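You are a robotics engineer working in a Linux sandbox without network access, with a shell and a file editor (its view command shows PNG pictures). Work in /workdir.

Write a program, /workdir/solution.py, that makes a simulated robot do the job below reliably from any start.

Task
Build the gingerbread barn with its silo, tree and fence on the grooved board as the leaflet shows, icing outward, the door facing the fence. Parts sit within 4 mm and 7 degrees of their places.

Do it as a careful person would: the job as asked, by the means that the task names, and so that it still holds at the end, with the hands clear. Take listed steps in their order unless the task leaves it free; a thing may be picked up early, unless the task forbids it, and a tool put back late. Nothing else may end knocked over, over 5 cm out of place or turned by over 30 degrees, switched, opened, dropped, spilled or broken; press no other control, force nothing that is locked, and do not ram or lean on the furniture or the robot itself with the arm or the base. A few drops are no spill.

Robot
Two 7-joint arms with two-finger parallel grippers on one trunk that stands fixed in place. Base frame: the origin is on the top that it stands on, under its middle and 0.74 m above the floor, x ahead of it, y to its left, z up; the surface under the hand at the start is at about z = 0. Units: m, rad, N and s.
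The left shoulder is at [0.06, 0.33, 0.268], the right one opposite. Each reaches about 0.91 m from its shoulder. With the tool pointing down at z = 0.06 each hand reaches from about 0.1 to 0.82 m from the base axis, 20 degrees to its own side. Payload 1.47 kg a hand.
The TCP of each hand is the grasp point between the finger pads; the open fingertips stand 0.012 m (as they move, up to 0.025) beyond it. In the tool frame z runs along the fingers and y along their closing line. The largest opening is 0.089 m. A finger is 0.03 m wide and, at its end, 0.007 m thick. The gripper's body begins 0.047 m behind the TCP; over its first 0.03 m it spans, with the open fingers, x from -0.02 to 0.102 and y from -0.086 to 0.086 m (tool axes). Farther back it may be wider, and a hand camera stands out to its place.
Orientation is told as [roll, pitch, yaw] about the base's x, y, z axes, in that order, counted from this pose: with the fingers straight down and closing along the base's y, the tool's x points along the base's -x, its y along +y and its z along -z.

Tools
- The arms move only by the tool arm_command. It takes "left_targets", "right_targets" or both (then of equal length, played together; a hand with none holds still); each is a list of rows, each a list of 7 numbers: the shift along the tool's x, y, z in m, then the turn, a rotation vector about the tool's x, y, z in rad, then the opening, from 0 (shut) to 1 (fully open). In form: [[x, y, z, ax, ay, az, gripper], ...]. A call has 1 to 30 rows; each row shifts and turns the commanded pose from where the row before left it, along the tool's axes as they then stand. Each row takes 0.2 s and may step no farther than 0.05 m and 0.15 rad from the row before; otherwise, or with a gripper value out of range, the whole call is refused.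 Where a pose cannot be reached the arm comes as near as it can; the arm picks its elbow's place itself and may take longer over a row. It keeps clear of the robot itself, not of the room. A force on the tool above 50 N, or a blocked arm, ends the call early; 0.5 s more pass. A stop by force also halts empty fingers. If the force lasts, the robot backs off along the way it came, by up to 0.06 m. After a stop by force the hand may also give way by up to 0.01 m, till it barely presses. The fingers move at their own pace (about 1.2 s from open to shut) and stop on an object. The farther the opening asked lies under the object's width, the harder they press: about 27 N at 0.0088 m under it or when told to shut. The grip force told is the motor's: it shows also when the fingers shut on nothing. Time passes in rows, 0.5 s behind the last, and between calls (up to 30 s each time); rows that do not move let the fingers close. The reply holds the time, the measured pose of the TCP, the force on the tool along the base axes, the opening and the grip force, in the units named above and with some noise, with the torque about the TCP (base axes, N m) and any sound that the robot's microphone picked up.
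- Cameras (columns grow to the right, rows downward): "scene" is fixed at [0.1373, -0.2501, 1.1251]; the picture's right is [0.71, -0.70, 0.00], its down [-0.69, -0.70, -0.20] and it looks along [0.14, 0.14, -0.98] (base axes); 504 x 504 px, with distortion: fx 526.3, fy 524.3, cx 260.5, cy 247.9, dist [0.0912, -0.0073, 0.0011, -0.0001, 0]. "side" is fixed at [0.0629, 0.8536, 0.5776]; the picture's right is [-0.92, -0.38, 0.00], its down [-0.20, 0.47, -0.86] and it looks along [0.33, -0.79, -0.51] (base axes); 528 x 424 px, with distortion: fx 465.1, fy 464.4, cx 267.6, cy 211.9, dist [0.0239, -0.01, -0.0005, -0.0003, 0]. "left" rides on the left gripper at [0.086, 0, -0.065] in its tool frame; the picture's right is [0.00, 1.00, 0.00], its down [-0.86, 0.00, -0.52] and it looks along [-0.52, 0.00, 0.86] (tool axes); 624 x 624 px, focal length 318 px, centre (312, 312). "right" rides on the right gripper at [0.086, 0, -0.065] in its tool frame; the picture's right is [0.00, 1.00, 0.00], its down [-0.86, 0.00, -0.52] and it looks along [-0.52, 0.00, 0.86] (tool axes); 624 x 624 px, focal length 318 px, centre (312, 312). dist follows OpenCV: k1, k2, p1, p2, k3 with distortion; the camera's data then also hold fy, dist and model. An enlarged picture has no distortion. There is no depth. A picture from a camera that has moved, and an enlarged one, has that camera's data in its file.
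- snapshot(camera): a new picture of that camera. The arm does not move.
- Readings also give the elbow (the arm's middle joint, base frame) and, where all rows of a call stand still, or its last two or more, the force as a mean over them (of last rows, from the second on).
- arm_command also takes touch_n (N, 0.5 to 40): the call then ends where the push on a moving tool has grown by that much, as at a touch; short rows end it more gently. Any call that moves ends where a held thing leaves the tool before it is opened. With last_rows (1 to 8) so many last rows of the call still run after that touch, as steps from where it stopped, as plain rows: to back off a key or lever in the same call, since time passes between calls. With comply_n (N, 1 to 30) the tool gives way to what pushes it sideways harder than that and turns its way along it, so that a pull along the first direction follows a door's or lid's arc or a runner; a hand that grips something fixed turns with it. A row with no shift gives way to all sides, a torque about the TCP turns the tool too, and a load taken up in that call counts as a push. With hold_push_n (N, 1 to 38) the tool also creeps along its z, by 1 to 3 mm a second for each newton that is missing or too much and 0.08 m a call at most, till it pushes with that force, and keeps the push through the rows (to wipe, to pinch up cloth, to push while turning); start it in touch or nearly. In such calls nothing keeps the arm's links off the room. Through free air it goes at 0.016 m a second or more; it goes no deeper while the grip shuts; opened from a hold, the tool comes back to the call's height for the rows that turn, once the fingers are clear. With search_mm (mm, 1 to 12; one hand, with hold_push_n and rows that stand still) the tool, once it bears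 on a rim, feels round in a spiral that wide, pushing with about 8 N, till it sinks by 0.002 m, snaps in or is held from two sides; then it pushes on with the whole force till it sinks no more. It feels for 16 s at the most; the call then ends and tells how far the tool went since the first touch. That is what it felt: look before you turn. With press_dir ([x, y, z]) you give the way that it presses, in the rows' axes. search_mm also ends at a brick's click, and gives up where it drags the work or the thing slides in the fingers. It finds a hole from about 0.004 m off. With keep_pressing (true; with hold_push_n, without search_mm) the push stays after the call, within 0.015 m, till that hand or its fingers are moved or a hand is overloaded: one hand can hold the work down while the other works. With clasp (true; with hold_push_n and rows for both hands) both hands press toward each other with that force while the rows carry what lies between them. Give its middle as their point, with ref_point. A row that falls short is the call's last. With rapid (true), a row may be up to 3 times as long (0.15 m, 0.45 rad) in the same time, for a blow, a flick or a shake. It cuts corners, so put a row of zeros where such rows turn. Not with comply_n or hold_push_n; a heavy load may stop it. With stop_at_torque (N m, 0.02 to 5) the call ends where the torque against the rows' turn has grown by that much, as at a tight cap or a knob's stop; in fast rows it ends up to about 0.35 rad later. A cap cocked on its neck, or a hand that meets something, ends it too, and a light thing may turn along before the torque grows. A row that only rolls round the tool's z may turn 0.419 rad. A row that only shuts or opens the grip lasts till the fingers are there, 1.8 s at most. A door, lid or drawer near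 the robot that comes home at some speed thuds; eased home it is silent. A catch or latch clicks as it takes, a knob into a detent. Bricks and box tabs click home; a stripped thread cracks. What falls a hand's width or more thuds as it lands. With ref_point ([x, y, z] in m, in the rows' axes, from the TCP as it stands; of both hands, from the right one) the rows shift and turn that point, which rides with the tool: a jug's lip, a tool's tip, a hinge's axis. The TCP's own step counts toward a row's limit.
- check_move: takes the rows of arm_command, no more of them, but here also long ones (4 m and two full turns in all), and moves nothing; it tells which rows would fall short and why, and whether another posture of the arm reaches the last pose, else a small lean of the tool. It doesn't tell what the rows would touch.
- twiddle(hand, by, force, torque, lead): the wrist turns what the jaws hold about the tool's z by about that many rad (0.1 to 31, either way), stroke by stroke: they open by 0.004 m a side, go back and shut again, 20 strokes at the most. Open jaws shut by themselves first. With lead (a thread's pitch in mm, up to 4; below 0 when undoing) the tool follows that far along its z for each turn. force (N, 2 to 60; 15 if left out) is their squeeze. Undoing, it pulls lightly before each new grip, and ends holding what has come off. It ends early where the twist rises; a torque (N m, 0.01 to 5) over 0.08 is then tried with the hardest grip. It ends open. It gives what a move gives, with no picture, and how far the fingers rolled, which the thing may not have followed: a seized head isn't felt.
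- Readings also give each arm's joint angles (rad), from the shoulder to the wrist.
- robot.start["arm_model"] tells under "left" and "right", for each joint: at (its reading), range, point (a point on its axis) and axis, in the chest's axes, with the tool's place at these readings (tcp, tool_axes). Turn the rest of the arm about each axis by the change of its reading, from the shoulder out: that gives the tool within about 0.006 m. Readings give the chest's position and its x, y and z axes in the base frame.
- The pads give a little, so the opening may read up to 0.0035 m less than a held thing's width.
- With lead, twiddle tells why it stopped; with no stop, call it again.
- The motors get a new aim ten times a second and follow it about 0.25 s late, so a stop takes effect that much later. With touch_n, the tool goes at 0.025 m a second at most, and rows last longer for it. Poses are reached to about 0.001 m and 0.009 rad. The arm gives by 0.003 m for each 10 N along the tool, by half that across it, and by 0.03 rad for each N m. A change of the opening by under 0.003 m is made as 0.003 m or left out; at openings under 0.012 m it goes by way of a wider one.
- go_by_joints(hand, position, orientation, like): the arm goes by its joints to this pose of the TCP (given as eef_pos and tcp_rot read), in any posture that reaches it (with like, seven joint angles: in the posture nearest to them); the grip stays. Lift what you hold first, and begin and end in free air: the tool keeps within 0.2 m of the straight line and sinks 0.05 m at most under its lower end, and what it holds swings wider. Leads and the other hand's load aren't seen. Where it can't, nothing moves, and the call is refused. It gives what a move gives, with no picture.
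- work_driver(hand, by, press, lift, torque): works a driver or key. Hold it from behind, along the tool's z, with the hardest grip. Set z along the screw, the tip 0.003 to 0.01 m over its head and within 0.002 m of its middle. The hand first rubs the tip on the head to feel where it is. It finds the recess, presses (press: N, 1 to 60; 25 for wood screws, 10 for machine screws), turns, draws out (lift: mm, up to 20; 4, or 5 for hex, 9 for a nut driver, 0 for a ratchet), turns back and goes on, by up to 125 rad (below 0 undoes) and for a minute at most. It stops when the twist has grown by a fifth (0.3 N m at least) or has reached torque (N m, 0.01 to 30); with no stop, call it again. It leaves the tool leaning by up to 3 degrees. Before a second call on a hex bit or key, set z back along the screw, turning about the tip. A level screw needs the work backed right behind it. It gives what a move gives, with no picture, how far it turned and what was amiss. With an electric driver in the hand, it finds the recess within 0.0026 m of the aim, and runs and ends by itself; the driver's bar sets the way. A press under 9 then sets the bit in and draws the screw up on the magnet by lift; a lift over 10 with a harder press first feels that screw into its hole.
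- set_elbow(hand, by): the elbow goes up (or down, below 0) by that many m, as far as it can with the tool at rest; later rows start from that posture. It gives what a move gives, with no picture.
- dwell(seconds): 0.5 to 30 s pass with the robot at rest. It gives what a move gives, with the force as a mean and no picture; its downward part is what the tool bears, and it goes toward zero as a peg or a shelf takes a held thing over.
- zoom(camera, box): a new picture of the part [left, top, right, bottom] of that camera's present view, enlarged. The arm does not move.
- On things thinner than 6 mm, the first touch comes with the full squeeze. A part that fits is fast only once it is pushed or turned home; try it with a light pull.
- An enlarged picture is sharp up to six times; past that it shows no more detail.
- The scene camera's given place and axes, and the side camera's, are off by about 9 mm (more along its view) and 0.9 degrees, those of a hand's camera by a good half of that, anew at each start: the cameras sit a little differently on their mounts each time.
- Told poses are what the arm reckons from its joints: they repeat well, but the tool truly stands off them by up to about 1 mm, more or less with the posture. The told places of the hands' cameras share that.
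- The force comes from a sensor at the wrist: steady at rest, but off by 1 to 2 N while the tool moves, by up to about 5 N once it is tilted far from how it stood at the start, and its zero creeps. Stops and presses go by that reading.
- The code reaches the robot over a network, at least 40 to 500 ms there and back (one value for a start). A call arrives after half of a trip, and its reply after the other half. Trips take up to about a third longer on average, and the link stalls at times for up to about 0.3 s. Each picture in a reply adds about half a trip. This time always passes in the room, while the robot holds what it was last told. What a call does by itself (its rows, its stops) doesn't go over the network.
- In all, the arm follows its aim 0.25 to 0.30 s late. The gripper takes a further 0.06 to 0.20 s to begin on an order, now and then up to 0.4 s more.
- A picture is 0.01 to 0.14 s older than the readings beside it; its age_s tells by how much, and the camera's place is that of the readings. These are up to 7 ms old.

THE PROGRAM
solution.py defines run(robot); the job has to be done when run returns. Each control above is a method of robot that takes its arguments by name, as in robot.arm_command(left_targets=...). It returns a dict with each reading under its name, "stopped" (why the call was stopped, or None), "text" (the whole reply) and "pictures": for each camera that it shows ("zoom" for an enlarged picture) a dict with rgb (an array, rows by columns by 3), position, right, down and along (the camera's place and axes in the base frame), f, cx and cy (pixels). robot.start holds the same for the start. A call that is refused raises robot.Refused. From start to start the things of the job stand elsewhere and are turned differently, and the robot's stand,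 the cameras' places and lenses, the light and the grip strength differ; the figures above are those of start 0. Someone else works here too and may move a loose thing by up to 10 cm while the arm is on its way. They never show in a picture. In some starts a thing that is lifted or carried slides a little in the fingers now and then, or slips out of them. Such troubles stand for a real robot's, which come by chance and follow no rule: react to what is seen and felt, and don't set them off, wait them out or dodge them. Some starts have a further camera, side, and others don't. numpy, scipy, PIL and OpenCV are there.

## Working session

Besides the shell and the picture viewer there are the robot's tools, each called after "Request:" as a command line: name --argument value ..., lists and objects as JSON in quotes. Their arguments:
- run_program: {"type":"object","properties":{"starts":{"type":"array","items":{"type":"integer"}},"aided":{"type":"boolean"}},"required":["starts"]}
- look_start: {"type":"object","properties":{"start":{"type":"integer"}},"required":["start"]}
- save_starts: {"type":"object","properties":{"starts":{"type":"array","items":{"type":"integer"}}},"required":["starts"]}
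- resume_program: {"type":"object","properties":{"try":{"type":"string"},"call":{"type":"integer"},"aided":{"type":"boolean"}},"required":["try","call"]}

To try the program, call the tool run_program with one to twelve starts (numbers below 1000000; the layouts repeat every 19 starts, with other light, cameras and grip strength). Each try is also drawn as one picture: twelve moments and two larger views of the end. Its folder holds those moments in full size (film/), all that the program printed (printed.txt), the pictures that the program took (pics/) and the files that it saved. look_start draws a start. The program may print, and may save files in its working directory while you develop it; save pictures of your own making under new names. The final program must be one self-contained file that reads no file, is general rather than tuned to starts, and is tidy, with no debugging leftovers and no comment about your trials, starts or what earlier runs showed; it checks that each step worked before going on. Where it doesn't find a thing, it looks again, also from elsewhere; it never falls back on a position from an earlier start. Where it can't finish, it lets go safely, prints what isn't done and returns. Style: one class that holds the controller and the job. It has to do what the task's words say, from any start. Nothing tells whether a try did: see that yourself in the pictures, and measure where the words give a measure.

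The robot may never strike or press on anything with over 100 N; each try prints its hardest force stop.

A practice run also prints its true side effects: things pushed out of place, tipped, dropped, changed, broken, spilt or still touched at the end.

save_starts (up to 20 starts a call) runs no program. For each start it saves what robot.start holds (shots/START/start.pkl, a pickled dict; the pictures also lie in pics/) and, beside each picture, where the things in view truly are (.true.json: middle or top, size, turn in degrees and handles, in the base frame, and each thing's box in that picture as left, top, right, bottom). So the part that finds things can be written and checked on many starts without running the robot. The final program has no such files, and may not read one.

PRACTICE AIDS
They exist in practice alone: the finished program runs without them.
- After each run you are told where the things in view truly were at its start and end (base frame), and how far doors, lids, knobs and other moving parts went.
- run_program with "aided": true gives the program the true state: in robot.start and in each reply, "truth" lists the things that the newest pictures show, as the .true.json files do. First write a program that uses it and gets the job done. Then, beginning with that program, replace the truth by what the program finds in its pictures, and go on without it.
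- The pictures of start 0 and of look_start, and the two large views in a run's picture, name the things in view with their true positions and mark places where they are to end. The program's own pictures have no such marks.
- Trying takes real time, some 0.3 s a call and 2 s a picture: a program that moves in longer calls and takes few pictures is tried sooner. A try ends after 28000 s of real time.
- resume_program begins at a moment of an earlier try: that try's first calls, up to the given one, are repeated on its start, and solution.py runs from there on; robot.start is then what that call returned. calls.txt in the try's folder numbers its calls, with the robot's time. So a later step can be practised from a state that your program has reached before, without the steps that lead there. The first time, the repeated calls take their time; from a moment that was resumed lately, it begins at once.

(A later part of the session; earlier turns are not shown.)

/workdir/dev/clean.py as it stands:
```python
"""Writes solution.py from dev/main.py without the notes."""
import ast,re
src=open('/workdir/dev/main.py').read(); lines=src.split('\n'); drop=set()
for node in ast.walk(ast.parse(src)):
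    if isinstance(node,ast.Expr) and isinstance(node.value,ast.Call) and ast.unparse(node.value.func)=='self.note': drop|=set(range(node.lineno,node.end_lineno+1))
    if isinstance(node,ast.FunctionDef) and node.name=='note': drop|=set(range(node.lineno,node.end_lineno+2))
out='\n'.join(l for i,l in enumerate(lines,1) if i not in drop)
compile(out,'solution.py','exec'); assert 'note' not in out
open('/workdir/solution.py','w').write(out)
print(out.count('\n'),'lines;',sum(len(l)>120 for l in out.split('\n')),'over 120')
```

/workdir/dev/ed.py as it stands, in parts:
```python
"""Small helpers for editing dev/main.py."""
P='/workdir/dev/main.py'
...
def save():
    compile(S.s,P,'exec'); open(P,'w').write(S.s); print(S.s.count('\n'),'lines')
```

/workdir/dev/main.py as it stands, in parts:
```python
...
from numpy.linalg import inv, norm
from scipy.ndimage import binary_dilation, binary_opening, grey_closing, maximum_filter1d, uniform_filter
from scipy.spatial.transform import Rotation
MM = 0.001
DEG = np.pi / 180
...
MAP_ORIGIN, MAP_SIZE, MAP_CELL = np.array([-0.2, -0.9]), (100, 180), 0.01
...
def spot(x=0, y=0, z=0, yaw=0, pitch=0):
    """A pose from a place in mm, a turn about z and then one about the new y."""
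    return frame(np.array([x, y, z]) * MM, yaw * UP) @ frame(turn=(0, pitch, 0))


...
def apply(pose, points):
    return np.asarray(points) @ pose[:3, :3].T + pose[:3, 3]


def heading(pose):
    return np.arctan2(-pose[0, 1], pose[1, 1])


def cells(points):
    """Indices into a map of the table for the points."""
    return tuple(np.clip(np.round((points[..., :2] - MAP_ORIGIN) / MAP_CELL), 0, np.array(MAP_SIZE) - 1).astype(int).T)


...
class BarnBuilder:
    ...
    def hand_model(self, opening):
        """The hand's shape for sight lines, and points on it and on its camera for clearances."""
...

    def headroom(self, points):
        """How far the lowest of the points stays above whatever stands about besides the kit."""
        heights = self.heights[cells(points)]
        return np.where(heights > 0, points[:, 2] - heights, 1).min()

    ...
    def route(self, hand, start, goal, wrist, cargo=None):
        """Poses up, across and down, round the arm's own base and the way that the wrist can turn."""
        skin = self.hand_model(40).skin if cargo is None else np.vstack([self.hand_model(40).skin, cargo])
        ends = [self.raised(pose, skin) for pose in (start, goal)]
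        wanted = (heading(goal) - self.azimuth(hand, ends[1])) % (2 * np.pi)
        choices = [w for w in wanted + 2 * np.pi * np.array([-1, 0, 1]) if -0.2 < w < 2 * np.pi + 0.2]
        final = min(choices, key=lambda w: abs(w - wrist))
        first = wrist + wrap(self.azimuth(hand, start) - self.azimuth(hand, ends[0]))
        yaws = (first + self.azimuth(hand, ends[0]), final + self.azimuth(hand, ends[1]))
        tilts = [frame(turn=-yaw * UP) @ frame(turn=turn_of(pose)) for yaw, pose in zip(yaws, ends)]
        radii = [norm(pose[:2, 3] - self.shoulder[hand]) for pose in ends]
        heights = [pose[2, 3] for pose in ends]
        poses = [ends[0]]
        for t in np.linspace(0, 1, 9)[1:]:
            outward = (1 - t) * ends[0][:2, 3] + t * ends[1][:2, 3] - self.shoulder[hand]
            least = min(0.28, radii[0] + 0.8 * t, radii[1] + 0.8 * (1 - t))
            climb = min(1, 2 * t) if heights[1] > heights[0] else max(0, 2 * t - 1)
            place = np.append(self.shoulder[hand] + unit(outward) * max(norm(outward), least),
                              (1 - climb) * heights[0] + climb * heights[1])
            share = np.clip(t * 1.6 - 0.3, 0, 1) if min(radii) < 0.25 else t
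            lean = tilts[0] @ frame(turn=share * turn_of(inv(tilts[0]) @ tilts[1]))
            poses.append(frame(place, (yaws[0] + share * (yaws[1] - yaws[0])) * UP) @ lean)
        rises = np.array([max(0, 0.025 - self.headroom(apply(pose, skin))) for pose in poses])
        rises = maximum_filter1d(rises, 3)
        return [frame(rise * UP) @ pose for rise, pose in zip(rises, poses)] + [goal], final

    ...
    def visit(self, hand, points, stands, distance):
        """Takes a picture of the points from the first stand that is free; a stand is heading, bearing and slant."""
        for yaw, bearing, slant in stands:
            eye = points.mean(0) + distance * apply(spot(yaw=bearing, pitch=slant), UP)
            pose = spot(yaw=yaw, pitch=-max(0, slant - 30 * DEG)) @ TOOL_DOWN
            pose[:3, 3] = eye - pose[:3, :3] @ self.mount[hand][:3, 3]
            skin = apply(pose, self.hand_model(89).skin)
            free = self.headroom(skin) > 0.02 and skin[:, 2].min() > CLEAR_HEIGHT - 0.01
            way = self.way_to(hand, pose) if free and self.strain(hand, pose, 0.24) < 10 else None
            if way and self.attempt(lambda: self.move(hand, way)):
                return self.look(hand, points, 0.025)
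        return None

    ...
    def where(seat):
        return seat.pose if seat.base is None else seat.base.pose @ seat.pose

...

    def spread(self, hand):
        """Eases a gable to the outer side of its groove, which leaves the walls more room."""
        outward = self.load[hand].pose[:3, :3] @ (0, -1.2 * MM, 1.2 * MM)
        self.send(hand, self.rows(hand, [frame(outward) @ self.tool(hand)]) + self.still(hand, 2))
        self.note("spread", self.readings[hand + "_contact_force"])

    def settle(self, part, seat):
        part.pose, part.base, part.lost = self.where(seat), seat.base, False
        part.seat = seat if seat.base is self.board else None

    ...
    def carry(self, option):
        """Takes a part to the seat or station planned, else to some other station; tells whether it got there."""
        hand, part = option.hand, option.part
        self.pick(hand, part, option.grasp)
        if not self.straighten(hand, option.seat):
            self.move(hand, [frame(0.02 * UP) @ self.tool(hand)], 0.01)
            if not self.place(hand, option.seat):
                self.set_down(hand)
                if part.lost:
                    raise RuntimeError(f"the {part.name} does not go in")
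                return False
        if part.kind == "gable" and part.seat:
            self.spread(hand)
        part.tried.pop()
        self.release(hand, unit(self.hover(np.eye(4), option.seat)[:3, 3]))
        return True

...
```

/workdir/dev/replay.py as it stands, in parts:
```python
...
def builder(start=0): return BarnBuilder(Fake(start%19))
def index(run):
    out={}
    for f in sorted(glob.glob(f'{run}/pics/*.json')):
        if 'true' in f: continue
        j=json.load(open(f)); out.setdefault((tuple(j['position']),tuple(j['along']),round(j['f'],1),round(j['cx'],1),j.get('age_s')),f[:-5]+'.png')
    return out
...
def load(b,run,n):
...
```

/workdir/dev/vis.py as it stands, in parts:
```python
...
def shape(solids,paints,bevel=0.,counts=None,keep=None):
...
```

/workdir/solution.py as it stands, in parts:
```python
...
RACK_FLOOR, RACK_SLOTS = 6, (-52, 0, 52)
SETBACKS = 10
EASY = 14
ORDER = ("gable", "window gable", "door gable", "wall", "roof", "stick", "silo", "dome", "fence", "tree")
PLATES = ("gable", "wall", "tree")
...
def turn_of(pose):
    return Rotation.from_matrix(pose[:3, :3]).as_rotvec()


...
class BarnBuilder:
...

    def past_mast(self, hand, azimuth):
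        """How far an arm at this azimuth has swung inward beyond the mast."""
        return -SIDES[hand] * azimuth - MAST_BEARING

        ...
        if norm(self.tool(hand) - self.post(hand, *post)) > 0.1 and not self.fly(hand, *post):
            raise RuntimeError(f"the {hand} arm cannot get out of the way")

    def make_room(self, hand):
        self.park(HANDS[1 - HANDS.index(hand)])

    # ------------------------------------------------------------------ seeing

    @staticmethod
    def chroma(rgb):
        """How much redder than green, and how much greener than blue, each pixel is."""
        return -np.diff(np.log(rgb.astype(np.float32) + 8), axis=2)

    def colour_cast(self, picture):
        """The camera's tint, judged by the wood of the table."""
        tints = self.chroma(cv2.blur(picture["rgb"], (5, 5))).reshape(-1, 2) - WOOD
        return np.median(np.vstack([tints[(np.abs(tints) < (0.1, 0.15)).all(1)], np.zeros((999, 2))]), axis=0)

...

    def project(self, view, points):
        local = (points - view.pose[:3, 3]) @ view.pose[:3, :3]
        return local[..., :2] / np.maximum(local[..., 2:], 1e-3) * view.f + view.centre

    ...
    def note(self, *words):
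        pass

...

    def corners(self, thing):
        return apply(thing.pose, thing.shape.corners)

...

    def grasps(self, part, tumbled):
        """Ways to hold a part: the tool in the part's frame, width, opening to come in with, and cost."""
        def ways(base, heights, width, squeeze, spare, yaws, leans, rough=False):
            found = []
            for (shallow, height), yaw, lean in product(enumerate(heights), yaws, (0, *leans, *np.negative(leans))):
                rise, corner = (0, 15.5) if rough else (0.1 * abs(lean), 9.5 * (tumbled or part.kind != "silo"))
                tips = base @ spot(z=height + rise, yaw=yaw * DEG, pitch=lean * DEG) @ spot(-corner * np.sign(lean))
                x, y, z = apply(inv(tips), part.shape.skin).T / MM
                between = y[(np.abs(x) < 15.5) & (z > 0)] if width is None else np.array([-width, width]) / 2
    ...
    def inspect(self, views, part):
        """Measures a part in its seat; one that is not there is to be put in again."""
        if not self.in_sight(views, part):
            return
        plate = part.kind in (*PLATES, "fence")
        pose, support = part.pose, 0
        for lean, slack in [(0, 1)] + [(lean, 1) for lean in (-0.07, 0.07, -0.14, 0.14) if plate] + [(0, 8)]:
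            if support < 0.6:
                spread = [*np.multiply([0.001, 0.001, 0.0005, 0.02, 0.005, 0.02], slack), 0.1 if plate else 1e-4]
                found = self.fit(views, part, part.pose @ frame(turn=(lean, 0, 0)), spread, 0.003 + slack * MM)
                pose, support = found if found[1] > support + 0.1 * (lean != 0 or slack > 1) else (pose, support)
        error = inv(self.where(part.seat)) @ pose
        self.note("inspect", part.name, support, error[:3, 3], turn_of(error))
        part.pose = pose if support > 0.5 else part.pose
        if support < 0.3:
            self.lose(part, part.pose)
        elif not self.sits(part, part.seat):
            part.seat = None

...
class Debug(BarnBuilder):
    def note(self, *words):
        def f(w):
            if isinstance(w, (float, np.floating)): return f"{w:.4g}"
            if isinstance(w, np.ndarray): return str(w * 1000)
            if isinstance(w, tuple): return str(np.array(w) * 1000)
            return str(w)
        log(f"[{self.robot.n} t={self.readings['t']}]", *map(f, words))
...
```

```bash
cd /workdir; grep -v "near seat\|slide \|in hand\|found \|hunted\|check_move\|swivel" runs/056_start116/log.txt | cut -c1-150 | tail -45; ls runs/056_start116/film; cat runs/056_start116/printed.txt | tail -5
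```

```text
[770 t=1321.0] lowered wall 0 True 0.4968 [0. 0. 0.] [-0.02 -0.1   0.5 ]
[774 t=1325.0] inspect wall 0.7344 [0.   0.38 0.01] [ 9.09 -0.02  0.73]
[788 t=1353.3] refine board 0.7345 [-0.42  0.74 -0.06] [-6.33 -2.49  5.4 ]
[788 t=1353.3] inspect wall 1 [0.02 0.23 0.24] [-5.79  1.82 -5.18]
[788 t=1353.3] inspect wall 1 [0.   0.32 0.53] [ 7.48 -2.53 -2.17]
[788 t=1353.3] inspect door gable 0.8276 [-0.25  0.75  0.35] [99.66 -2.72 -1.  ]
[788 t=1353.3] inspect window gable 0.8439 [-0.86 -1.63  0.15] [ 47.7    5.48 -19.26]
[803 t=1376.2] plan window gable right 8 13.59 50
[810 t=1385.3] refine window gable 0.9713 [ 1.82 -0.43  0.56] [ -1.35 -16.89  15.34]
[814 t=1391.5] gripped window gable 6.7 5.9
[815 t=1393.7] straightened window gable [65.3   5.73 -2.34]
[816 t=1394.9] spread [0.6, 0.6, -0.4]
[820 t=1399.0] inspect window gable 0.8817 [-0.11  0.41 -0.1 ] [3.27 0.65 3.96]
[839 t=1429.5] plan door gable right 2 3.989 35
[846 t=1437.9] refine door gable 0.9139 [-0.06  0.53  0.86] [-0.98  6.74 -1.09]
[850 t=1444.5] gripped door gable 6.7 4.4
[851 t=1447.3] straightened door gable [108.09  -1.67  -1.77]
[852 t=1448.5] spread [-1.4, 0.6, -0.4]
[856 t=1452.6] inspect door gable 0.9036 [ 0.4  -0.04 -0.04] [1.69 0.49 0.14]
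[870 t=1481.2] refine board 0.7343 [0.29 0.44 0.08] [0.27 3.48 2.14]
[870 t=1481.2] inspect wall 0.9692 [0.02 0.29 0.42] [-6.14  2.32 -8.86]
[870 t=1481.2] inspect wall 1 [0.   0.33 0.71] [ 6.32 -4.38  0.22]
[870 t=1481.2] inspect door gable 0.81 [-0.04 -0.23  0.46] [-2.85 -4.44  2.63]
[870 t=1481.2] inspect window gable 0.6349 [-0.49  2.39  0.6 ] [28.24  0.61 25.7 ]
Traceback (most recent call last):
  File "solution.py", line 1747, in run
    b.build()
    ~~~~~~~^^
  File "solution.py", line 1617, in build
    done = any(self.attempt(self.empty_hands, self.survey, self.assemble) for _ in range(SETBACKS))
  File "solution.py", line 1617, in <genexpr>
    done = any(self.attempt(self.empty_hands, self.survey, self.assemble) for _ in range(SETBACKS))
               ~~~~~~~~~~~~^^^^^^^^^^^^^^^^^^^^^^^^^^^^^^^^^^^^^^^^^^^^^^
  File "solution.py", line 1609, in attempt
    step()
    ~~~~^^
  File "solution.py", line 1594, in assemble
    self.install(part)
    ~~~~~~~~~~~~^^^^^^
  File "solution.py", line 1773, in install
    if part.kind == "roof": raise SystemError("walls done")
                            ^^^^^^^^^^^^^^^^^^^^^^^^^^^^^^^
SystemError: walls done

cpu 87.018219906
00_0s.png
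01_40s.png
02_98s.png
03_145s.png
04_226s.png
05_360s.png
06_502s.png
07_775s.png
08_909s.png
09_1062s.png
10_1321s.png
11_1481s.png
EXC SystemError('walls done')
seated 4 hops 35 slides []
```

View /workdir/runs/056_start116/film.png

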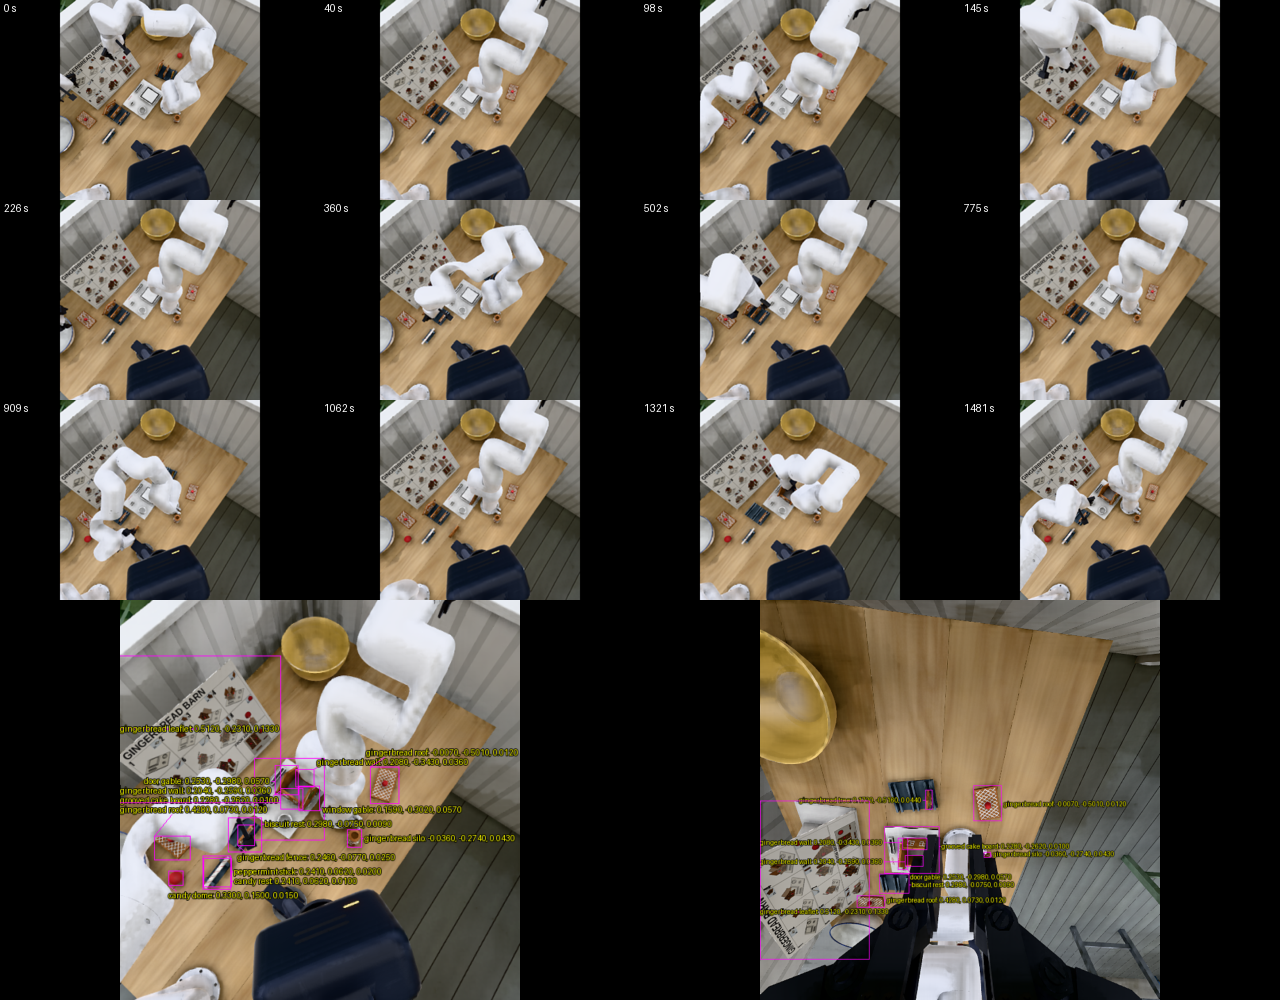

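```bash
cd /workdir; head -5 runs/056_start116/calls.txt | cut -c1-300; grep -i "stop\|force\|thud\|sound" runs/056_start116/calls.txt | cut -c1-200 | head -20; grep -v "near seat\|slide \|in hand\|found \|hunted\|check_move\|swivel" runs/056_start116/log.txt | cut -c1-150 | sed -n '/plan wall right 0 11.42/,/770 t=/p' | head -70
```

```text
1 0.4 s check_move
2 3.4 s arm_command
3 5.2 s arm_command
4 6.2 s arm_command
5 6.2 s check_move
[505 t=875.5] plan wall right 0 11.42 55
[512 t=884.7] refine wall 0.9576 [ 0.21 -0.79 -0.36] [ 0.27 -3.68 -4.64]
[516 t=891.4] gripped wall 6.7 8.9
[524 t=908.6] lowered wall 0 True 0.3729 [0. 0. 0.] [-0.23  0.06  0.37]
[551 t=947.1] plan window gable right 0 12.99 0
[558 t=956.2] refine window gable 1 [0.05 0.36 0.2 ] [ 0.42 -1.43 -1.19]
[562 t=963.2] gripped window gable 6.7 5.4
[567 t=973.5] refine rack 0.9231 [-0.18 -0.43 -0.14] [ 1.5   0.87 -0.11]
[571 t=982.5] lowered window gable 0 True 0.2408 [-0. -0.  0.] [-0.02  0.14  0.24]
[581 t=999.5] plan window gable right 1 10.15 50
[588 t=1008.0] refine window gable 0.9646 [ 0.33 -0.79 -0.12] [-0.17 -0.12 -6.4 ]
[592 t=1014.3] gripped window gable 6.7 4.7
[601 t=1031.5] lowered window gable 0 True 10.36 [0. 0. 0.] [-0.26 -0.33 10.36]
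[604 t=1038.9] lowered window gable 1 True -0.2686 [-0.05  1.1   0.01] [-0.75  0.02 -0.27]
[605 t=1040.0] spread [0.6, 0.1, -0.5]
[609 t=1044.4] inspect window gable 0.949 [-0.27  0.33 -0.18] [10.24 -0.17  2.27]
[628 t=1078.6] plan door gable right 2 4.289 35
[635 t=1087.1] refine door gable 0.9926 [ 0.54 -0.15  0.44] [-0.39 -2.24 -0.2 ]
[639 t=1093.6] gripped door gable 6.7 9
[648 t=1111.5] lowered door gable 0 True 11.21 [0. 0. 0.] [-0.67 -0.22 11.21]
[651 t=1116.0] lowered door gable 1 True 12 [ 0.05 -1.1  -0.01] [-1.27  0.35 12.  ]
[654 t=1123.1] lowered door gable 2 True 0.7994 [-0.05  1.1   0.01] [0.48 0.07 0.8 ]
[655 t=1124.3] spread [-1.0, 0.0, -0.5]
[659 t=1128.3] inspect door gable 0.994 [0.53 0.38 0.02] [-4.14  0.42 -0.88]
[678 t=1160.9] plan wall right 2 5.751 40
[685 t=1169.2] refine wall 0.9831 [0.65 0.57 0.13] [ 0.07 -1.76 -2.62]
[689 t=1175.7] gripped wall 6.7 5.8
[698 t=1195.8] lowered wall 0 True 7.249 [0. 0. 0.] [ 0.17 -0.46  7.25]
[702 t=1208.4] lowered wall 1 True 0.4547 [ 0.03 -0.9  -0.01] [0.05 0.35 0.45]
[706 t=1212.4] inspect wall 0.9423 [ 0.   -0.29  0.  ] [4.52 0.01 4.01]
[710 t=1219.2] plan wall right 0 6 20
[717 t=1228.2] refine wall 0.9384 [-0.41 -1.28  0.12] [ 0.07  1.1  -0.26]
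[721 t=1235.0] gripped wall 6.7 4.8
[730 t=1253.6] lowered wall 0 True 14.61 [0. 0. 0.] [ 0.03  0.3  14.61]
[735 t=1261.1] refine rack 0.92 [-0.68 -0.38 -0.07] [-0.29  0.22 -0.84]
[739 t=1269.8] lowered wall 0 True 1.895 [-0. -0.  0.] [0.34 0.27 1.9 ]
[746 t=1280.2] plan wall right 0 6.204 40
[753 t=1288.4] refine wall 0.9831 [ 1.   -1.56  0.19] [ 0.52 -5.16  0.  ]
[757 t=1295.0] gripped wall 6.4 22.9
[761 t=1299.3] gripped wall 6.4 5.6
[770 t=1321.0] lowered wall 0 True 0.4968 [0. 0. 0.] [-0.02 -0.1   0.5 ]
```

```bash
cd /workdir; python3 - <<'E'
import cv2,glob,numpy as np
fs=sorted(glob.glob('runs/056_start116/film/*.png'))
ims=[cv2.imread(f,0).astype(np.float32) for f in fs]
print(ims[0].shape)
h,w=ims[0].shape
s=w/200
# leaflet patch (upper right part of it)
for box in [(50,55,72,80),(5,75,25,95)]:
    x0,y0,x1,y1=[int(v*s) for v in box]
    t=ims[1][y0:y1,x0:x1]
    for f,im in zip(fs,ims):
        r=cv2.matchTemplate(im[y0-10:y1+10,max(x0-10,0):x1+10],t,cv2.TM_CCOEFF_NORMED); _,m,_,l=cv2.minMaxLoc(r)
        print(f[-12:],round(m,2),l)
E
```

```text
(400, 640)
lm/00_0s.png 0.94 (10, 10)
m/01_40s.png 1.0 (10, 10)
m/02_98s.png 0.62 (10, 10)
/03_145s.png 0.99 (10, 10)
/04_226s.png 0.93 (10, 10)
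/05_360s.png 0.34 (20, 20)
/06_502s.png 0.5 (20, 19)
/07_775s.png 0.93 (10, 9)
/08_909s.png 0.15 (9, 9)
09_1062s.png 0.93 (10, 9)
10_1321s.png 0.89 (9, 9)
11_1481s.png 0.31 (20, 20)
lm/00_0s.png 1.0 (0, 0)
m/01_40s.png 1.0 (0, 0)
m/02_98s.png 1.0 (0, 0)
/03_145s.png 1.0 (0, 0)
/04_226s.png 1.0 (0, 0)
/05_360s.png 1.0 (0, 0)
/06_502s.png 1.0 (0, 0)
/07_775s.png 1.0 (0, 0)
/08_909s.png 1.0 (0, 0)
09_1062s.png 1.0 (0, 0)
10_1321s.png 1.0 (0, 0)
11_1481s.png 1.0 (0, 0)
```

```bash
cd /workdir; python3 - <<'E'
import cv2,glob,numpy as np
fs=sorted(glob.glob('runs/056_start116/film/*.png'))
ims=[cv2.imread(f,0).astype(np.float32) for f in fs]
off=120
for box in [(100,110,140,160),(20,150,60,190),(60,110,100,150)]:
    x0,y0,x1,y1=box; x0+=off; x1+=off
    t=ims[1][y0:y1,x0:x1]
    out=[]
    for f,im in zip(fs,ims):
        (dx,dy),r=cv2.phaseCorrelate(t,im[y0:y1,x0:x1],cv2.createHanningWindow(t.shape[::-1],cv2.CV_32F))
        out.append(f"{f.split('_')[-1][:-4]}:({dx:.1f},{dy:.1f})" if r>0.5 else f"{f.split('_')[-1][:-4]}:-")
    print(' '.join(out))
E
awk '$2>490 && $2<780' runs/056_start116/calls.txt | grep -v "zoom\|check" | awk '{printf "%s:%s ", $1, substr($4,1,3)}' | cut -c1-1500
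```

```text
0s:(-0.0,-0.0) 40s:(-0.0,-0.0) 98s:(0.2,-0.2) 145s:- 226s:(-0.9,-0.7) 360s:- 502s:(-0.8,-0.8) 775s:- 909s:- 1062s:- 1321s:- 1481s:-
0s:(-0.1,0.4) 40s:(-0.0,0.0) 98s:- 145s:- 226s:- 360s:- 502s:- 775s:- 909s:- 1062s:- 1321s:- 1481s:-
0s:(-0.1,-0.5) 40s:(0.0,-0.0) 98s:- 145s:- 226s:- 360s:- 502s:- 775s:- 909s:- 1062s:- 1321s:- 1481s:-
242:go_ 245:go_ 248:go_ 251:go_ 254:go_ 257:go_ 258:go_ 259:go_ 260:go_ 263:arm 265:arm 267:arm 269:arm 270:arm 271:arm 272:arm 273:arm 275:arm 276:arm 279:arm 281:arm 282:arm 283:arm 284:arm 286:arm 287:go_ 290:arm 291:arm 293:arm 295:arm 297:arm 298:arm 299:arm 300:arm 301:arm 303:arm 304:arm 305:sna 307:arm 309:arm 311:arm 312:arm 314:arm 316:arm 317:arm 319:arm 320:arm 322:arm 323:arm 325:arm 326:arm 328:arm 329:arm 331:arm 332:arm 334:arm 335:arm 337:arm 339:arm 340:arm 342:arm 344:arm 345:arm 347:arm 349:arm 350:arm 352:arm 353:arm 355:arm 356:arm 358:arm 359:arm 361:arm 362:arm 364:arm 366:arm 367:arm 369:arm 370:arm 372:arm 373:arm 375:arm 376:arm 379:arm 380:arm 383:arm 385:arm 387:arm 388:arm 389:arm 390:arm 392:arm 393:go_ 396:arm 398:arm 400:arm 402:arm 403:arm 404:arm 405:arm 406:arm 408:arm 409:arm 412:arm 414:arm 415:arm 416:arm 417:arm 419:arm 420:go_ 421:go_ 422:go_ 
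```

```bash
cd /workdir; python3 - <<'E'
import cv2,glob,numpy as np
fs=sorted(glob.glob('runs/056_start116/film/*.png'))
ims=[cv2.imread(f) for f in fs]
a=[cv2.resize(im[60:260,120:320],None,fx=2,fy=2,interpolation=cv2.INTER_CUBIC) for im in ims]
d=lambda i,j: np.clip(128+2*(a[i].astype(int)-a[j]),0,255).astype(np.uint8)
cv2.imwrite('/tmp/m.png',np.vstack([np.hstack([a[2],a[3],a[4]]),np.hstack([d(2,1),d(3,1),d(4,1)])]))
E
awk '$2>90 && $2<230' runs/056_start116/calls.txt | awk '{printf "%s:%s:%s ", $1,$2,substr($4,1,3)}'; awk '/^ *\[(5[7-9]|[6-9][0-9]|1[01][0-9]|12[0-4])[] ]/' runs/056_start116/log.txt | grep -v "found \|hunted" | cut -c1-250
```

```text
53:91.2:arm 54:91.3:zoo 55:91.4:che 56:96.0:arm 57:96.1:zoo 58:97.5:che 59:101.3:arm 60:105.0:go_ 61:107.3:go_ 62:109.9:go_ 63:113.0:go_ 64:114.7:go_ 65:114.8:che 66:118.6:arm 67:118.7:zoo 68:118.8:che 69:121.8:arm 70:121.8:zoo 71:121.9:che 72:124.9:arm 73:126.5:go_ 74:126.6:che 75:130.4:arm 76:130.5:zoo 77:130.6:che 78:134.4:arm 79:137.3:go_ 80:137.3:che 81:140.3:arm 82:140.4:zoo 83:140.5:che 84:143.5:arm 85:145.1:go_ 86:145.2:che 87:148.2:arm 88:148.2:zoo 89:148.3:che 90:151.4:arm 91:151.4:zoo 92:160.4:che 93:164.4:arm 94:164.4:zoo 95:164.6:che 96:170.8:arm 97:170.8:zoo 98:174.9:che 99:178.7:arm 100:181.0:go_ 101:183.8:go_ 102:187.1:go_ 103:189.3:go_ 104:189.3:che 105:194.1:arm 106:194.2:zoo 107:194.3:che 108:201.0:arm 109:202.8:arm 110:202.9:zoo 111:203.0:che 112:210.4:arm 113:211.2:arm 114:211.3:zoo 115:221.0:che 116:225.6:arm 117:225.6:zoo 118:225.8:che [57 t=96.0] calibrated left 4 0.8723 [ -0.56  -0.85  -0.02  -0.03   0.02  -2.98  -1.2   -7.64 -11.62  -8.5    3.32  -3.59]
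[91 t=151.4] calibrated right 6 0.8227 [ -0.25  -0.18   0.01  -0.04   0.04  -1.6    4.56  -5.22  -0.79 -10.32  -9.92  -1.12]
[114 t=211.2] tracked wall 3 [0.39, 0.28, 0.41, 0.41, 0.49, 0.41, 0.33] [417.67  70.9   11.01]
[124 t=240.7] tracked tree 3 [] [406.77  64.08  18.01]
```

View /tmp/m.png

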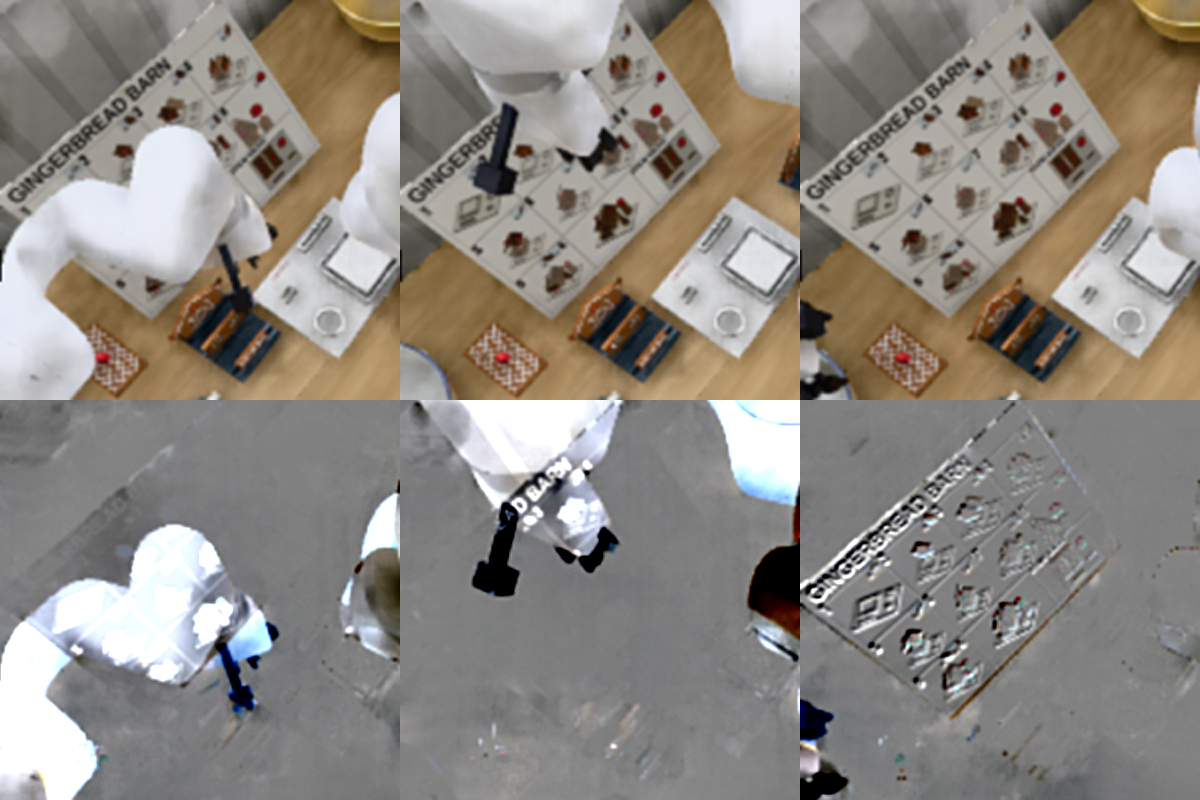

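```bash
cd /workdir; ls shots | tr '\n' ' '; cat dev/replay.py | head -50; python3 - <<'E'
import json,glob
for f in glob.glob('shots/2/pics/*scene*.true.json'):
    d=json.load(open(f))
    d=d if isinstance(d,list) else d.get('things',d)
    for t in d:
        if 'leaflet' in t['name'] or 'bowl' in t['name'] or 'plate' in t['name']: print(t)
E
```

```text
0 1 10 11 12 13 14 15 16 17 18 2 3 4 5 6 7 8 9 """Offline replay of the views of a run."""
import sys,glob,json,pickle,numpy as np,cv2
sys.path.insert(0,'/workdir/dev')
from main import *
np.set_printoptions(precision=2,suppress=True,linewidth=200)
class Fake:
    def __init__(s,start=0): s.start=pickle.load(open(f'/workdir/shots/{start}/start.pkl','rb'))
def builder(start=0): return BarnBuilder(Fake(start%19))
def index(run):
    out={}
    for f in sorted(glob.glob(f'{run}/pics/*.json')):
        if 'true' in f: continue
        j=json.load(open(f)); out.setdefault((tuple(j['position']),tuple(j['along']),round(j['f'],1),round(j['cx'],1),j.get('age_s')),f[:-5]+'.png')
    return out
_idx={}
def load(b,run,n):
    d=pickle.load(open(f'{run}/view{n:04d}.pkl','rb'))
    if run not in _idx: _idx[run]=index(run)
    p=d['pic']; f=_idx[run][(tuple(p['position']),tuple(p['along']),round(p['f'],1),round(p['cx'],1),p.get('age_s'))]
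    p=dict(p); p['rgb']=cv2.imread(f)[:,:,::-1].copy()
    v=b.make_view(d['hand'] or 'scene',p,d['pose']); v.hand,v.tool=d['hand'],d['tool']
    if d['hand']: v.fingers=b.hand_model(d['opening'])
    b.things=[]
    for name,kind,pose,held,seat in d['things']:
        if kind not in b.shapes: kind='dome'; pose=None
        t=SimpleNamespace(name=name,kind=kind,shape=b.shapes[kind],pose=pose,base=None,seat=None,held=held,stays=[]); b.things.append(t)
        if kind=='board': b.board=t
    v.d=d; v.file=f; v.raw=p['rgb']
    return v
def views(run): return [int(f[-8:-4]) for f in sorted(glob.glob(f'{run}/view*.pkl'))]
def draw(b,v,thing,pose,im=None,reach=0.002,up=2):
    if im is None: im=cv2.resize(v.raw[:,:,::-1],None,fx=up,fy=up,interpolation=cv2.INTER_CUBIC)
    pts,ac,off,tr=b.measure(v,thing,pose,reach)
    for p,q,t in zip(b.project(v,pts),b.project(v,pts+ac*off[:,None]),tr):
        cv2.circle(im,tuple(((p+0.5)*up-0.5).round().astype(int).tolist()),int(up>2)*2+1,(0,255,0),-1)
        if t>0.3: cv2.circle(im,tuple(((q+0.5)*up-0.5).round().astype(int).tolist()),int(up>2)*2+1,(255,0,255),-1)
    return im
{'name': 'gingerbread leaflet', 'centre': [0.508, -0.23, 0.133], 'size': [0.42, 0.193, 0.265], 'yaw': -91.0, 'tilt': 0, 'foot_top_z': [0.0, 0.265], 'box': [113, 291, 338, 491]}
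```

```bash
cd /workdir; python3 - <<'E'
import sys; sys.path.insert(0,'dev')
from replay import *
b=builder(2); run='runs/056_start116'
st=pickle.load(open(run+'/state0227_window_gable.pkl','rb'))
H=st['heights']
print((H[55:85,45:95:2]*100).round().astype(int))
L=spot(508,-230,0,-91*DEG)
for n in [88,91,94,97,106,110,114,117,120,124]:
    try: d=pickle.load(open(f'{run}/view{n:04d}.pkl','rb'))
    except Exception as e: continue
    T=d['tool']; sk=apply(inv(L)@T,b.hand_model(89).skin)
    h=(abs(sk[:,0])<0.21)*(sk[:,1]<0.0965)*np.clip((sk[:,1]+0.0965)/(0.65*0.193),0,1)*0.265
    print(n,d['hand'],T[:3,3]*1000,'z',T[:3,2],'head',round(heading(T)/DEG),'room',np.where(h>0,sk[:,2]-h,1).min()*1000)
E
```

```text
[[ 0  0  0  0  0  0  0  0  0  0  0  0  0  0  0  0  0  0  0  0  0  0  0  0  0]
 [ 0  0  0  0  0  0  0  0  0  0  0  0  0  0  0  0  0  0  0  0  0  0  0  0  0]
 [ 0  0  0  0  0  0  0  0  0  0  0  0  0  0  0  0  0  0  0  0  0  0  0  0  0]
 [ 0  0  0  0  0  0  0  0  0  0  0  0  0  0  0  0  0  0  0  0  0  0  0  0  0]
 [ 0  0  0  0  0  0  0  0  0  0  0  0  0  0  0  0  0  0  0  0  0  0  0  0  0]
 [ 0  0  0  0  0  0  0  0  0  0  0  0  0  0  0  0  0  0  0  0  0  0  0  0  0]
 [ 0  2  2  2  0  0  0  0  0  0  0  0  0  0  0  0  0  0  0  0  0  0  0  0  0]
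 [ 0  4  6  7  7  7  7  6  6  6  6  4  4  4  4  2  2  0  0  0  0  0  0  0  0]
 [ 0  7  8  8 10 10 12 12 12 10 10 10  8  8  8  8  7  7  6  6  6  4  0  0  0]
 [ 0  8 10 12 12 12 13 13 13 13 13 13 13 13 13 13 13 12 10  7  7  4  0  0  0]
 [ 0 10 13 13 13 13 13 15 15 15 15 13 13 13 13 13 13 12 12 12  8  4  0  0  0]
 [ 7 12 13 15 15 15 15 18 18 18 18 18 18 18 15 15 13 13 13 13 12  7  0  0  0]
 [ 8 13 15 16 15 15 15 22 22 18 18 18 19 18 15 15 13 13 13 13 13 10  0  0  0]
 [12 15 18 19 20 22 24 25 25 24 24 24 24 24 15 15 13 13 13 13 13 10  6  0  0]
 [13 16 19 20 22 24 25 28 28 28 28 26 26 26 26 25 24 22 19 15 13 13  7  0  0]
 [13 20 25 24 24 25 28 28 31 31 31 31 31 31 28 26 25 22 19 16 13 13  8  0  0]
 [13 22 26 31 33 36 36 36 36 34 34 34 34 33 31 28 25 22 19 16 13 13 10  0  0]
 [13 24 28 33 36 36 36 36 36 36 36 36 36 34 31 28 25 24 24 36 36 25 12  0  0]
 [13 25 30 34 36 36 36 36 36 36 36 36 36 34 33 33 36 36 36 36 36 13 12  0  0]
 [13 18 31 34 36 36 36 36 36 36 36 36 36 36 36 36 36 36 36 36 36 13 12  0  0]
 [18 18 34 36 36 36 36 36 36 36 36 36 36 36 36 36 36 36 36 36 36 13 13  0  0]
 [15 15 15 36 36 36 36 36 36 31 31 31 33 33 33 33 34 34 34 34 36 13 13  0  0]
 [12 12 13 13 15 16 19 25 25 26 26 26 26 26 28 28 34 30 30 30 30 13 13  0  0]
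 [ 8  8 13 13 15 16 19 19 20 20 20 22 22 22 22 24 34 30 30 30 30 13 13  0  0]
 [ 8  8 13 13 13 15 15 15 15 16 16 22 22 22 22 24 34 30 30 30 30 36 13  0  0]
 [ 8  8 13 13 13 15 15 15 15 16 16 22 22 22 22 24 34 30 30 30 30 36 36 13  0]
 [ 8  8 13 13 13 15 15 15 15 16 16 22 22 22 22 24 36 30 30 30 30 36 36 36 13]
 [ 8  8 13 13 13 15 15 15 15 16 16 22 22 22 22 24 36 36 36 36 36 36 36 36 36]
 [13 13 13 13 13 15 15 15 15 16 16 36 36 36 36 36 36 36 36 36 36 36 36 36 36]
 [36 36 36 36 36 36 36 36 36 36 36 36 36 36 36 36 36 36 36 36 36 36 36 36 36]]
88 right [ 329.7 -188.7  273.7] z [-0.  0. -1.] head -78 room 329.7180114966772
91 right [ 276.8 -136.8  230.3] z [-0. -0. -1.] head -18 room 1000.0
94 right [235.8 -82.5 212.7] z [ 0.1   0.01 -0.99] head 3 room 1000.0
97 right [358.6 -66.4 213.5] z [-0.1  -0.   -0.99] head -177 room 143.36802311931984
106 left [445.1 115.8 169.9] z [-0.06 -0.1  -0.99] head -120 room 1000.0
110 left [365.3  71.3 168.8] z [ 0.1  -0.   -0.99] head 0 room 1000.0
114 left [463.7  43.2 169.8] z [-0.09  0.05 -0.99] head 150 room -40.530154297292704
117 left [435.1 109.1 176.1] z [-0.05 -0.09 -0.99] head -120 room 1000.0
124 left [451.3  37.5 176. ] z [-0.09  0.05 -0.99] head 150 room -34.682913971924854
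```

```bash
cd /workdir; cat dev/ed.py; cp dev/main.py dev/main_with_spread.py; python3 - <<'E'
import re
s=open('dev/main.py').read()
def rep(a,b):
    global s
    assert s.count(a)==1,(a,s.count(a)); s=s.replace(a,b)
i=s.index('    def spread(self, hand):'); j=s.index('    def settle(self')
s=s[:i]+s[j:]
rep('''        if part.kind == "gable" and part.seat:
            self.spread(hand)
''','')
rep('from scipy.ndimage import binary_dilation, binary_opening, grey_closing, maximum_filter1d, uniform_filter','from scipy.ndimage import binary_dilation, binary_opening, grey_closing, maximum_filter, uniform_filter')
rep('maximum_filter1d(rises, 3)','maximum_filter(rises, 3)')
rep('''    def headroom(self, points):
        """How far the lowest of the points stays above whatever stands about besides the kit."""
        heights = self.heights[cells(points)]
''','''    def headroom(self, points, berth=0.0):
        """How far the lowest of the points stays above whatever stands about besides the kit, widened by the berth."""
        heights = maximum_filter(self.heights, 1 + 2 * round(berth / MAP_CELL)) if berth else self.heights
        heights = heights[cells(points)]
''')
rep('''        """Takes a picture of the points from the first stand that is free; a stand is heading, bearing and slant."""
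        for yaw, bearing, slant in stands:
''','''        """Takes a picture of the points from the first stand that is roomy, else from the first that is free.

        A stand is a heading, a bearing and a slant.
        """
        for berth, (yaw, bearing, slant) in product((0.04, 0), stands):
''')
rep('free = self.headroom(skin) > 0.02 and','free = self.headroom(skin, berth) > 0.02 and')
open('dev/main.py','w').write(s)
E
python3 -m py_compile dev/main.py
python3 - <<'E'
# how well does the height map cover the leaflet in earlier runs, with and without the berth
import sys; sys.path.insert(0,'/workdir/dev')
from replay import *
import re
for f in sorted(glob.glob('/workdir/runs/05[156]_*/state*window_gable.pkl')):
    n=int(re.search(r'start(\d+)',f).group(1))
    if f!=sorted(glob.glob(f.split('state')[0]+'state*window_gable.pkl'))[0]: continue
    H=pickle.load(open(f,'rb'))['heights']
    ts=[t for g in glob.glob(f'/workdir/shots/{n%19}/pics/*.true.json') for t in (lambda d:d if isinstance(d,list) else d['things'])(json.load(open(g))) if 'leaflet' in t['name']]
    if not ts: print(n,'no leaflet'); continue
    t=ts[0]; L=spot(t['centre'][0]/MM,t['centre'][1]/MM,0,t['yaw']*DEG)
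    u,s=np.meshgrid(np.linspace(-.21,.21,43),np.linspace(0,1,20))
    P=apply(L,np.dstack([u,-0.0965+s*0.65*0.193,s*0.265]).reshape(-1,3))
    print(n,n%19,'under by',[round(float((P[:,2]-maximum_filter(H,k)[cells(P)]).max())*1000) for k in (1,5,9)])
E
```

```text
"""Small helpers for editing dev/main.py."""
P='/workdir/dev/main.py'
class S: s=open(P).read()
def sub(a,b,new):
    i=S.s.index(a); j=S.s.index(b,i+1); S.s=S.s[:i]+new+S.s[j:]
def rep(a,new):
    assert S.s.count(a)==1,(S.s.count(a),a); S.s=S.s.replace(a,new)
def save():
    compile(S.s,P,'exec'); open(P,'w').write(S.s); print(S.s.count('\n'),'lines')
116 2 under by [165, 30, -64]
66 9 under by [182, 15, 0]
67 10 under by [135, 0, -90]
68 11 under by [167, -18, -90]
69 12 under by [42, -32, -90]
79 3 under by [165, 15, -90]
83 7 under by [84, 0, -90]
97 2 under by [150, 22, -61]
70 13 under by [121, -68, -90]
71 14 under by [180, 15, -90]
72 15 under by [165, -46, -90]
73 16 under by [126, -33, -90]
74 17 under by [180, -46, -90]
75 18 under by [195, 0, -90]
76 0 under by [180, -46, -90]
77 1 under by [180, -29, -90]
116 2 under by [135, 37, -19]
46 8 under by [98, -47, -90]
49 11 under by [139, -30, -75]
68 11 under by [167, -18, -88]
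70 13 under by [121, -75, -90]
77 1 under by [180, -15, -90]
```

```bash
cd /workdir; python3 dev/clean.py; cp solution.py dev/clean_v2.py; python3 - <<'E'
import ast
src=open('/workdir/solution.py').read(); t=ast.parse(src)
# unused names check
names={n.id for n in ast.walk(t) if isinstance(n,ast.Name) and isinstance(n.ctx,ast.Load)}|{n.attr for n in ast.walk(t) if isinstance(n,ast.Attribute) and isinstance(n.ctx,ast.Load)}
for n in ast.walk(t):
    if isinstance(n,ast.FunctionDef) and n.name not in names: print('unused def',n.name)
    if isinstance(n,ast.alias) and (n.asname or n.name) not in names: print('unused import',n.name)
    if isinstance(n,ast.Attribute) and isinstance(n.ctx,ast.Store) and n.attr not in names: print('unused attr',n.attr)
for f in ast.walk(t):
    if isinstance(f,ast.FunctionDef):
        st={n.id for n in ast.walk(f) if isinstance(n,ast.Name) and isinstance(n.ctx,ast.Store)}|{a.arg for a in f.args.args}
        ld={n.id for n in ast.walk(f) if isinstance(n,ast.Name) and isinstance(n.ctx,ast.Load)}
        if st-ld-{'_'}: print(f.name,'unused',st-ld-{'_'})
for n in t.body:
    if isinstance(n,ast.Assign):
        for m in ast.walk(n.targets[0]):
            if isinstance(m,ast.Name) and m.id not in names: print('unused const',m.id)
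E
grep -n "open(\|pickle\|truth\|import" solution.py; cat dev/measure.py
```

```text
1598 lines; 0 over 120
unused def run
unused def __init__
past_mast unused {'self'}
project unused {'self'}
corners unused {'self'}
grasps unused {'self'}
inspect unused {'error'}
2:from collections import Counter
3:from itertools import product
4:from types import SimpleNamespace
6:import cv2
7:import numpy as np
8:from numpy.linalg import inv, norm
9:from scipy.ndimage import binary_dilation, binary_opening, grey_closing, maximum_filter, uniform_filter
10:from scipy.spatial.transform import Rotation
"""stdin: start | board x y yaw | door | window | wall | wall | roof | roof | stick | silo | dome | tree | fence (x y z yaw, mm); '-' if unlisted"""
import sys, numpy as np
T = [("door",[(-38,-23.25,57,0)],360),("window",[(-38,71.25,57,180)],360),
     ("wall",[(-79.75,24,36,-90),(3.75,24,36,90)],360),("wall",[(-79.75,24,36,-90),(3.75,24,36,90)],360),
     ("roof",[(-73.3,24,92,0),(-2.7,24,92,0)],180),("roof",[(-73.3,24,92,0),(-2.7,24,92,0)],180),
     ("stick",[(-38,24,113,0)],180),("silo",[(74.1,46,51,0)],0),("dome",[(74.1,46,102,0)],0),("tree",[(76.3,-40.2,46,0)],180),("fence",[(-38,-72.3,27,0)],180)]
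for line in sys.stdin:
    f=[s.split() for s in line.split("|")]
    if len(f)<3: continue
    bx,by,ba=map(float,f[1]); c,s=np.cos(np.radians(ba)),np.sin(np.radians(ba)); out=[]
    for (n,ts,per),v in zip(T,f[2:]):
        if v==["-"]: continue
        x,y,z,a=map(float,v); p=np.array([c*(x-bx)+s*(y-by),-s*(x-bx)+c*(y-by),z])
        t=min(ts,key=lambda t:np.linalg.norm(p-t[:3]))
        out.append((np.linalg.norm(p-t[:3]),abs((a-ba-t[3]+per/2)%per-per/2) if per else 0,n))
    d=max(out); a=max(out,key=lambda o:o[1])
    print(f[0][0],len(out),"parts; worst %.1f mm (%s), %.0f deg (%s)"%(d[0],d[2],a[1],a[2]))
```

```bash
cd /workdir; python3 - <<'E'
import sys; sys.path.insert(0,'dev')
from ed import *
rep('    def past_mast(self, hand, azimuth):','    @staticmethod\n    def past_mast(hand, azimuth):')
rep('    def project(self, view, points):','    @staticmethod\n    def project(view, points):')
rep('    def corners(self, thing):','    @staticmethod\n    def corners(thing):')
rep('    def grasps(self, part, tumbled):','    @staticmethod\n    def grasps(part, tumbled):')
rep('''        error = inv(self.where(part.seat)) @ pose
        self.note("inspect", part.name, support, error[:3, 3], turn_of(error))
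''','''        self.note("inspect", part.name, support, (inv(self.where(part.seat)) @ pose)[:3, 3],
                  turn_of(inv(self.where(part.seat)) @ pose))
''')
rep('''SETBACKS = 10
EASY = 14
''','''SETBACKS = 10  # How often the work is taken up anew before it is given up.
EASY = 14  # A move that costs less is made at once; a dearer one is weighed against setting the part down on the way.
''')
save()
E
python3 dev/clean.py; cp solution.py dev/clean_v2.py; sed -n 12,44p solution.py
```

```text
1626 lines
1601 lines; 0 over 120
MM = 0.001
DEG = np.pi / 180
UP = np.array([0.0, 0.0, 1.0])
HANDS = ("left", "right")
TOOL_DOWN = np.diag([-1.0, 1.0, -1.0, 1.0])
FULL_OPENING = 0.0889
CLEAR_HEIGHT, FLYING_HEIGHT = 0.145, 0.43
SIDES = {"left": 1, "right": -1}
MAP_ORIGIN, MAP_SIZE, MAP_CELL = np.array([-0.2, -0.9]), (100, 180), 0.01
CELLS = np.moveaxis(np.indices(MAP_SIZE), 0, 2) * MAP_CELL + MAP_ORIGIN
LOOKOUTS = ((-55, 0.30, 55), (-68, 0.36, 325), (-45, 0.44, 215), (-10, 0.42, 180), (25, 0.40, 215), (30, 0.28, 325),
            (84, 0.36, 180))
MAST, MAST_BEARING = np.array([-0.08, 0]), 113 * DEG
WOOD = np.array([0.175, 0.32])

# The kit, in mm. Places are in the board's frame: x to the right, y to the back.
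FLOOR = 8
BARN = (-38, 24)
GABLE_OFFSET, WALL_OFFSET = 47.25, 41.75
SILO_PLACE, TREE_PLACE, FENCE_PLACE = (74.1, 46), (76.3, -40.2), (-38, -72.3)
PEAK, PITCH = 98, 40 * DEG
RACK_FLOOR, RACK_SLOTS = 6, (-52, 0, 52)
SETBACKS = 10  # How often the work is taken up anew before it is given up.
EASY = 14  # A move that costs less is made at once; a dearer one is weighed against setting the part down on the way.
ORDER = ("gable", "window gable", "door gable", "wall", "roof", "stick", "silo", "dome", "fence", "tree")
PLATES = ("gable", "wall", "tree")
HOLDERS = {"gable": "rack", "wall": "rack", "tree": "rack", "fence": "rack", "stick": "rest"}
COVERS = {"gable": "roof", "wall": "roof", "roof": "stick", "silo": "dome"}
EDGE_GRIPS = {"wall": ((0, 33, 0), (0, 23, 0), (5, 28, 90)), "fence": ((0, 29, 0), (0, 9, 0), (5, 19, 90)),
              "tree": ((0, 32, 0),), "gable": ((29, 71.2, 133),)}
ICING = {"door gable": ("icing", (-25, -5, 14), (25, 0, 56)), "window gable": ("green", (-18, -5, 34), (18, 0, 70)),
         "wall": ("icing", (-33, -5, 23), (33, 0, 50)), "fence": ("icing", (-33, -5, 12), (33, 5, 38)),
         "roof": ("icing", (-35, -60, 6), (35, 60, 8)), "silo": ("icing", (-20, -20, 15), (20, 20, 82))}
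```

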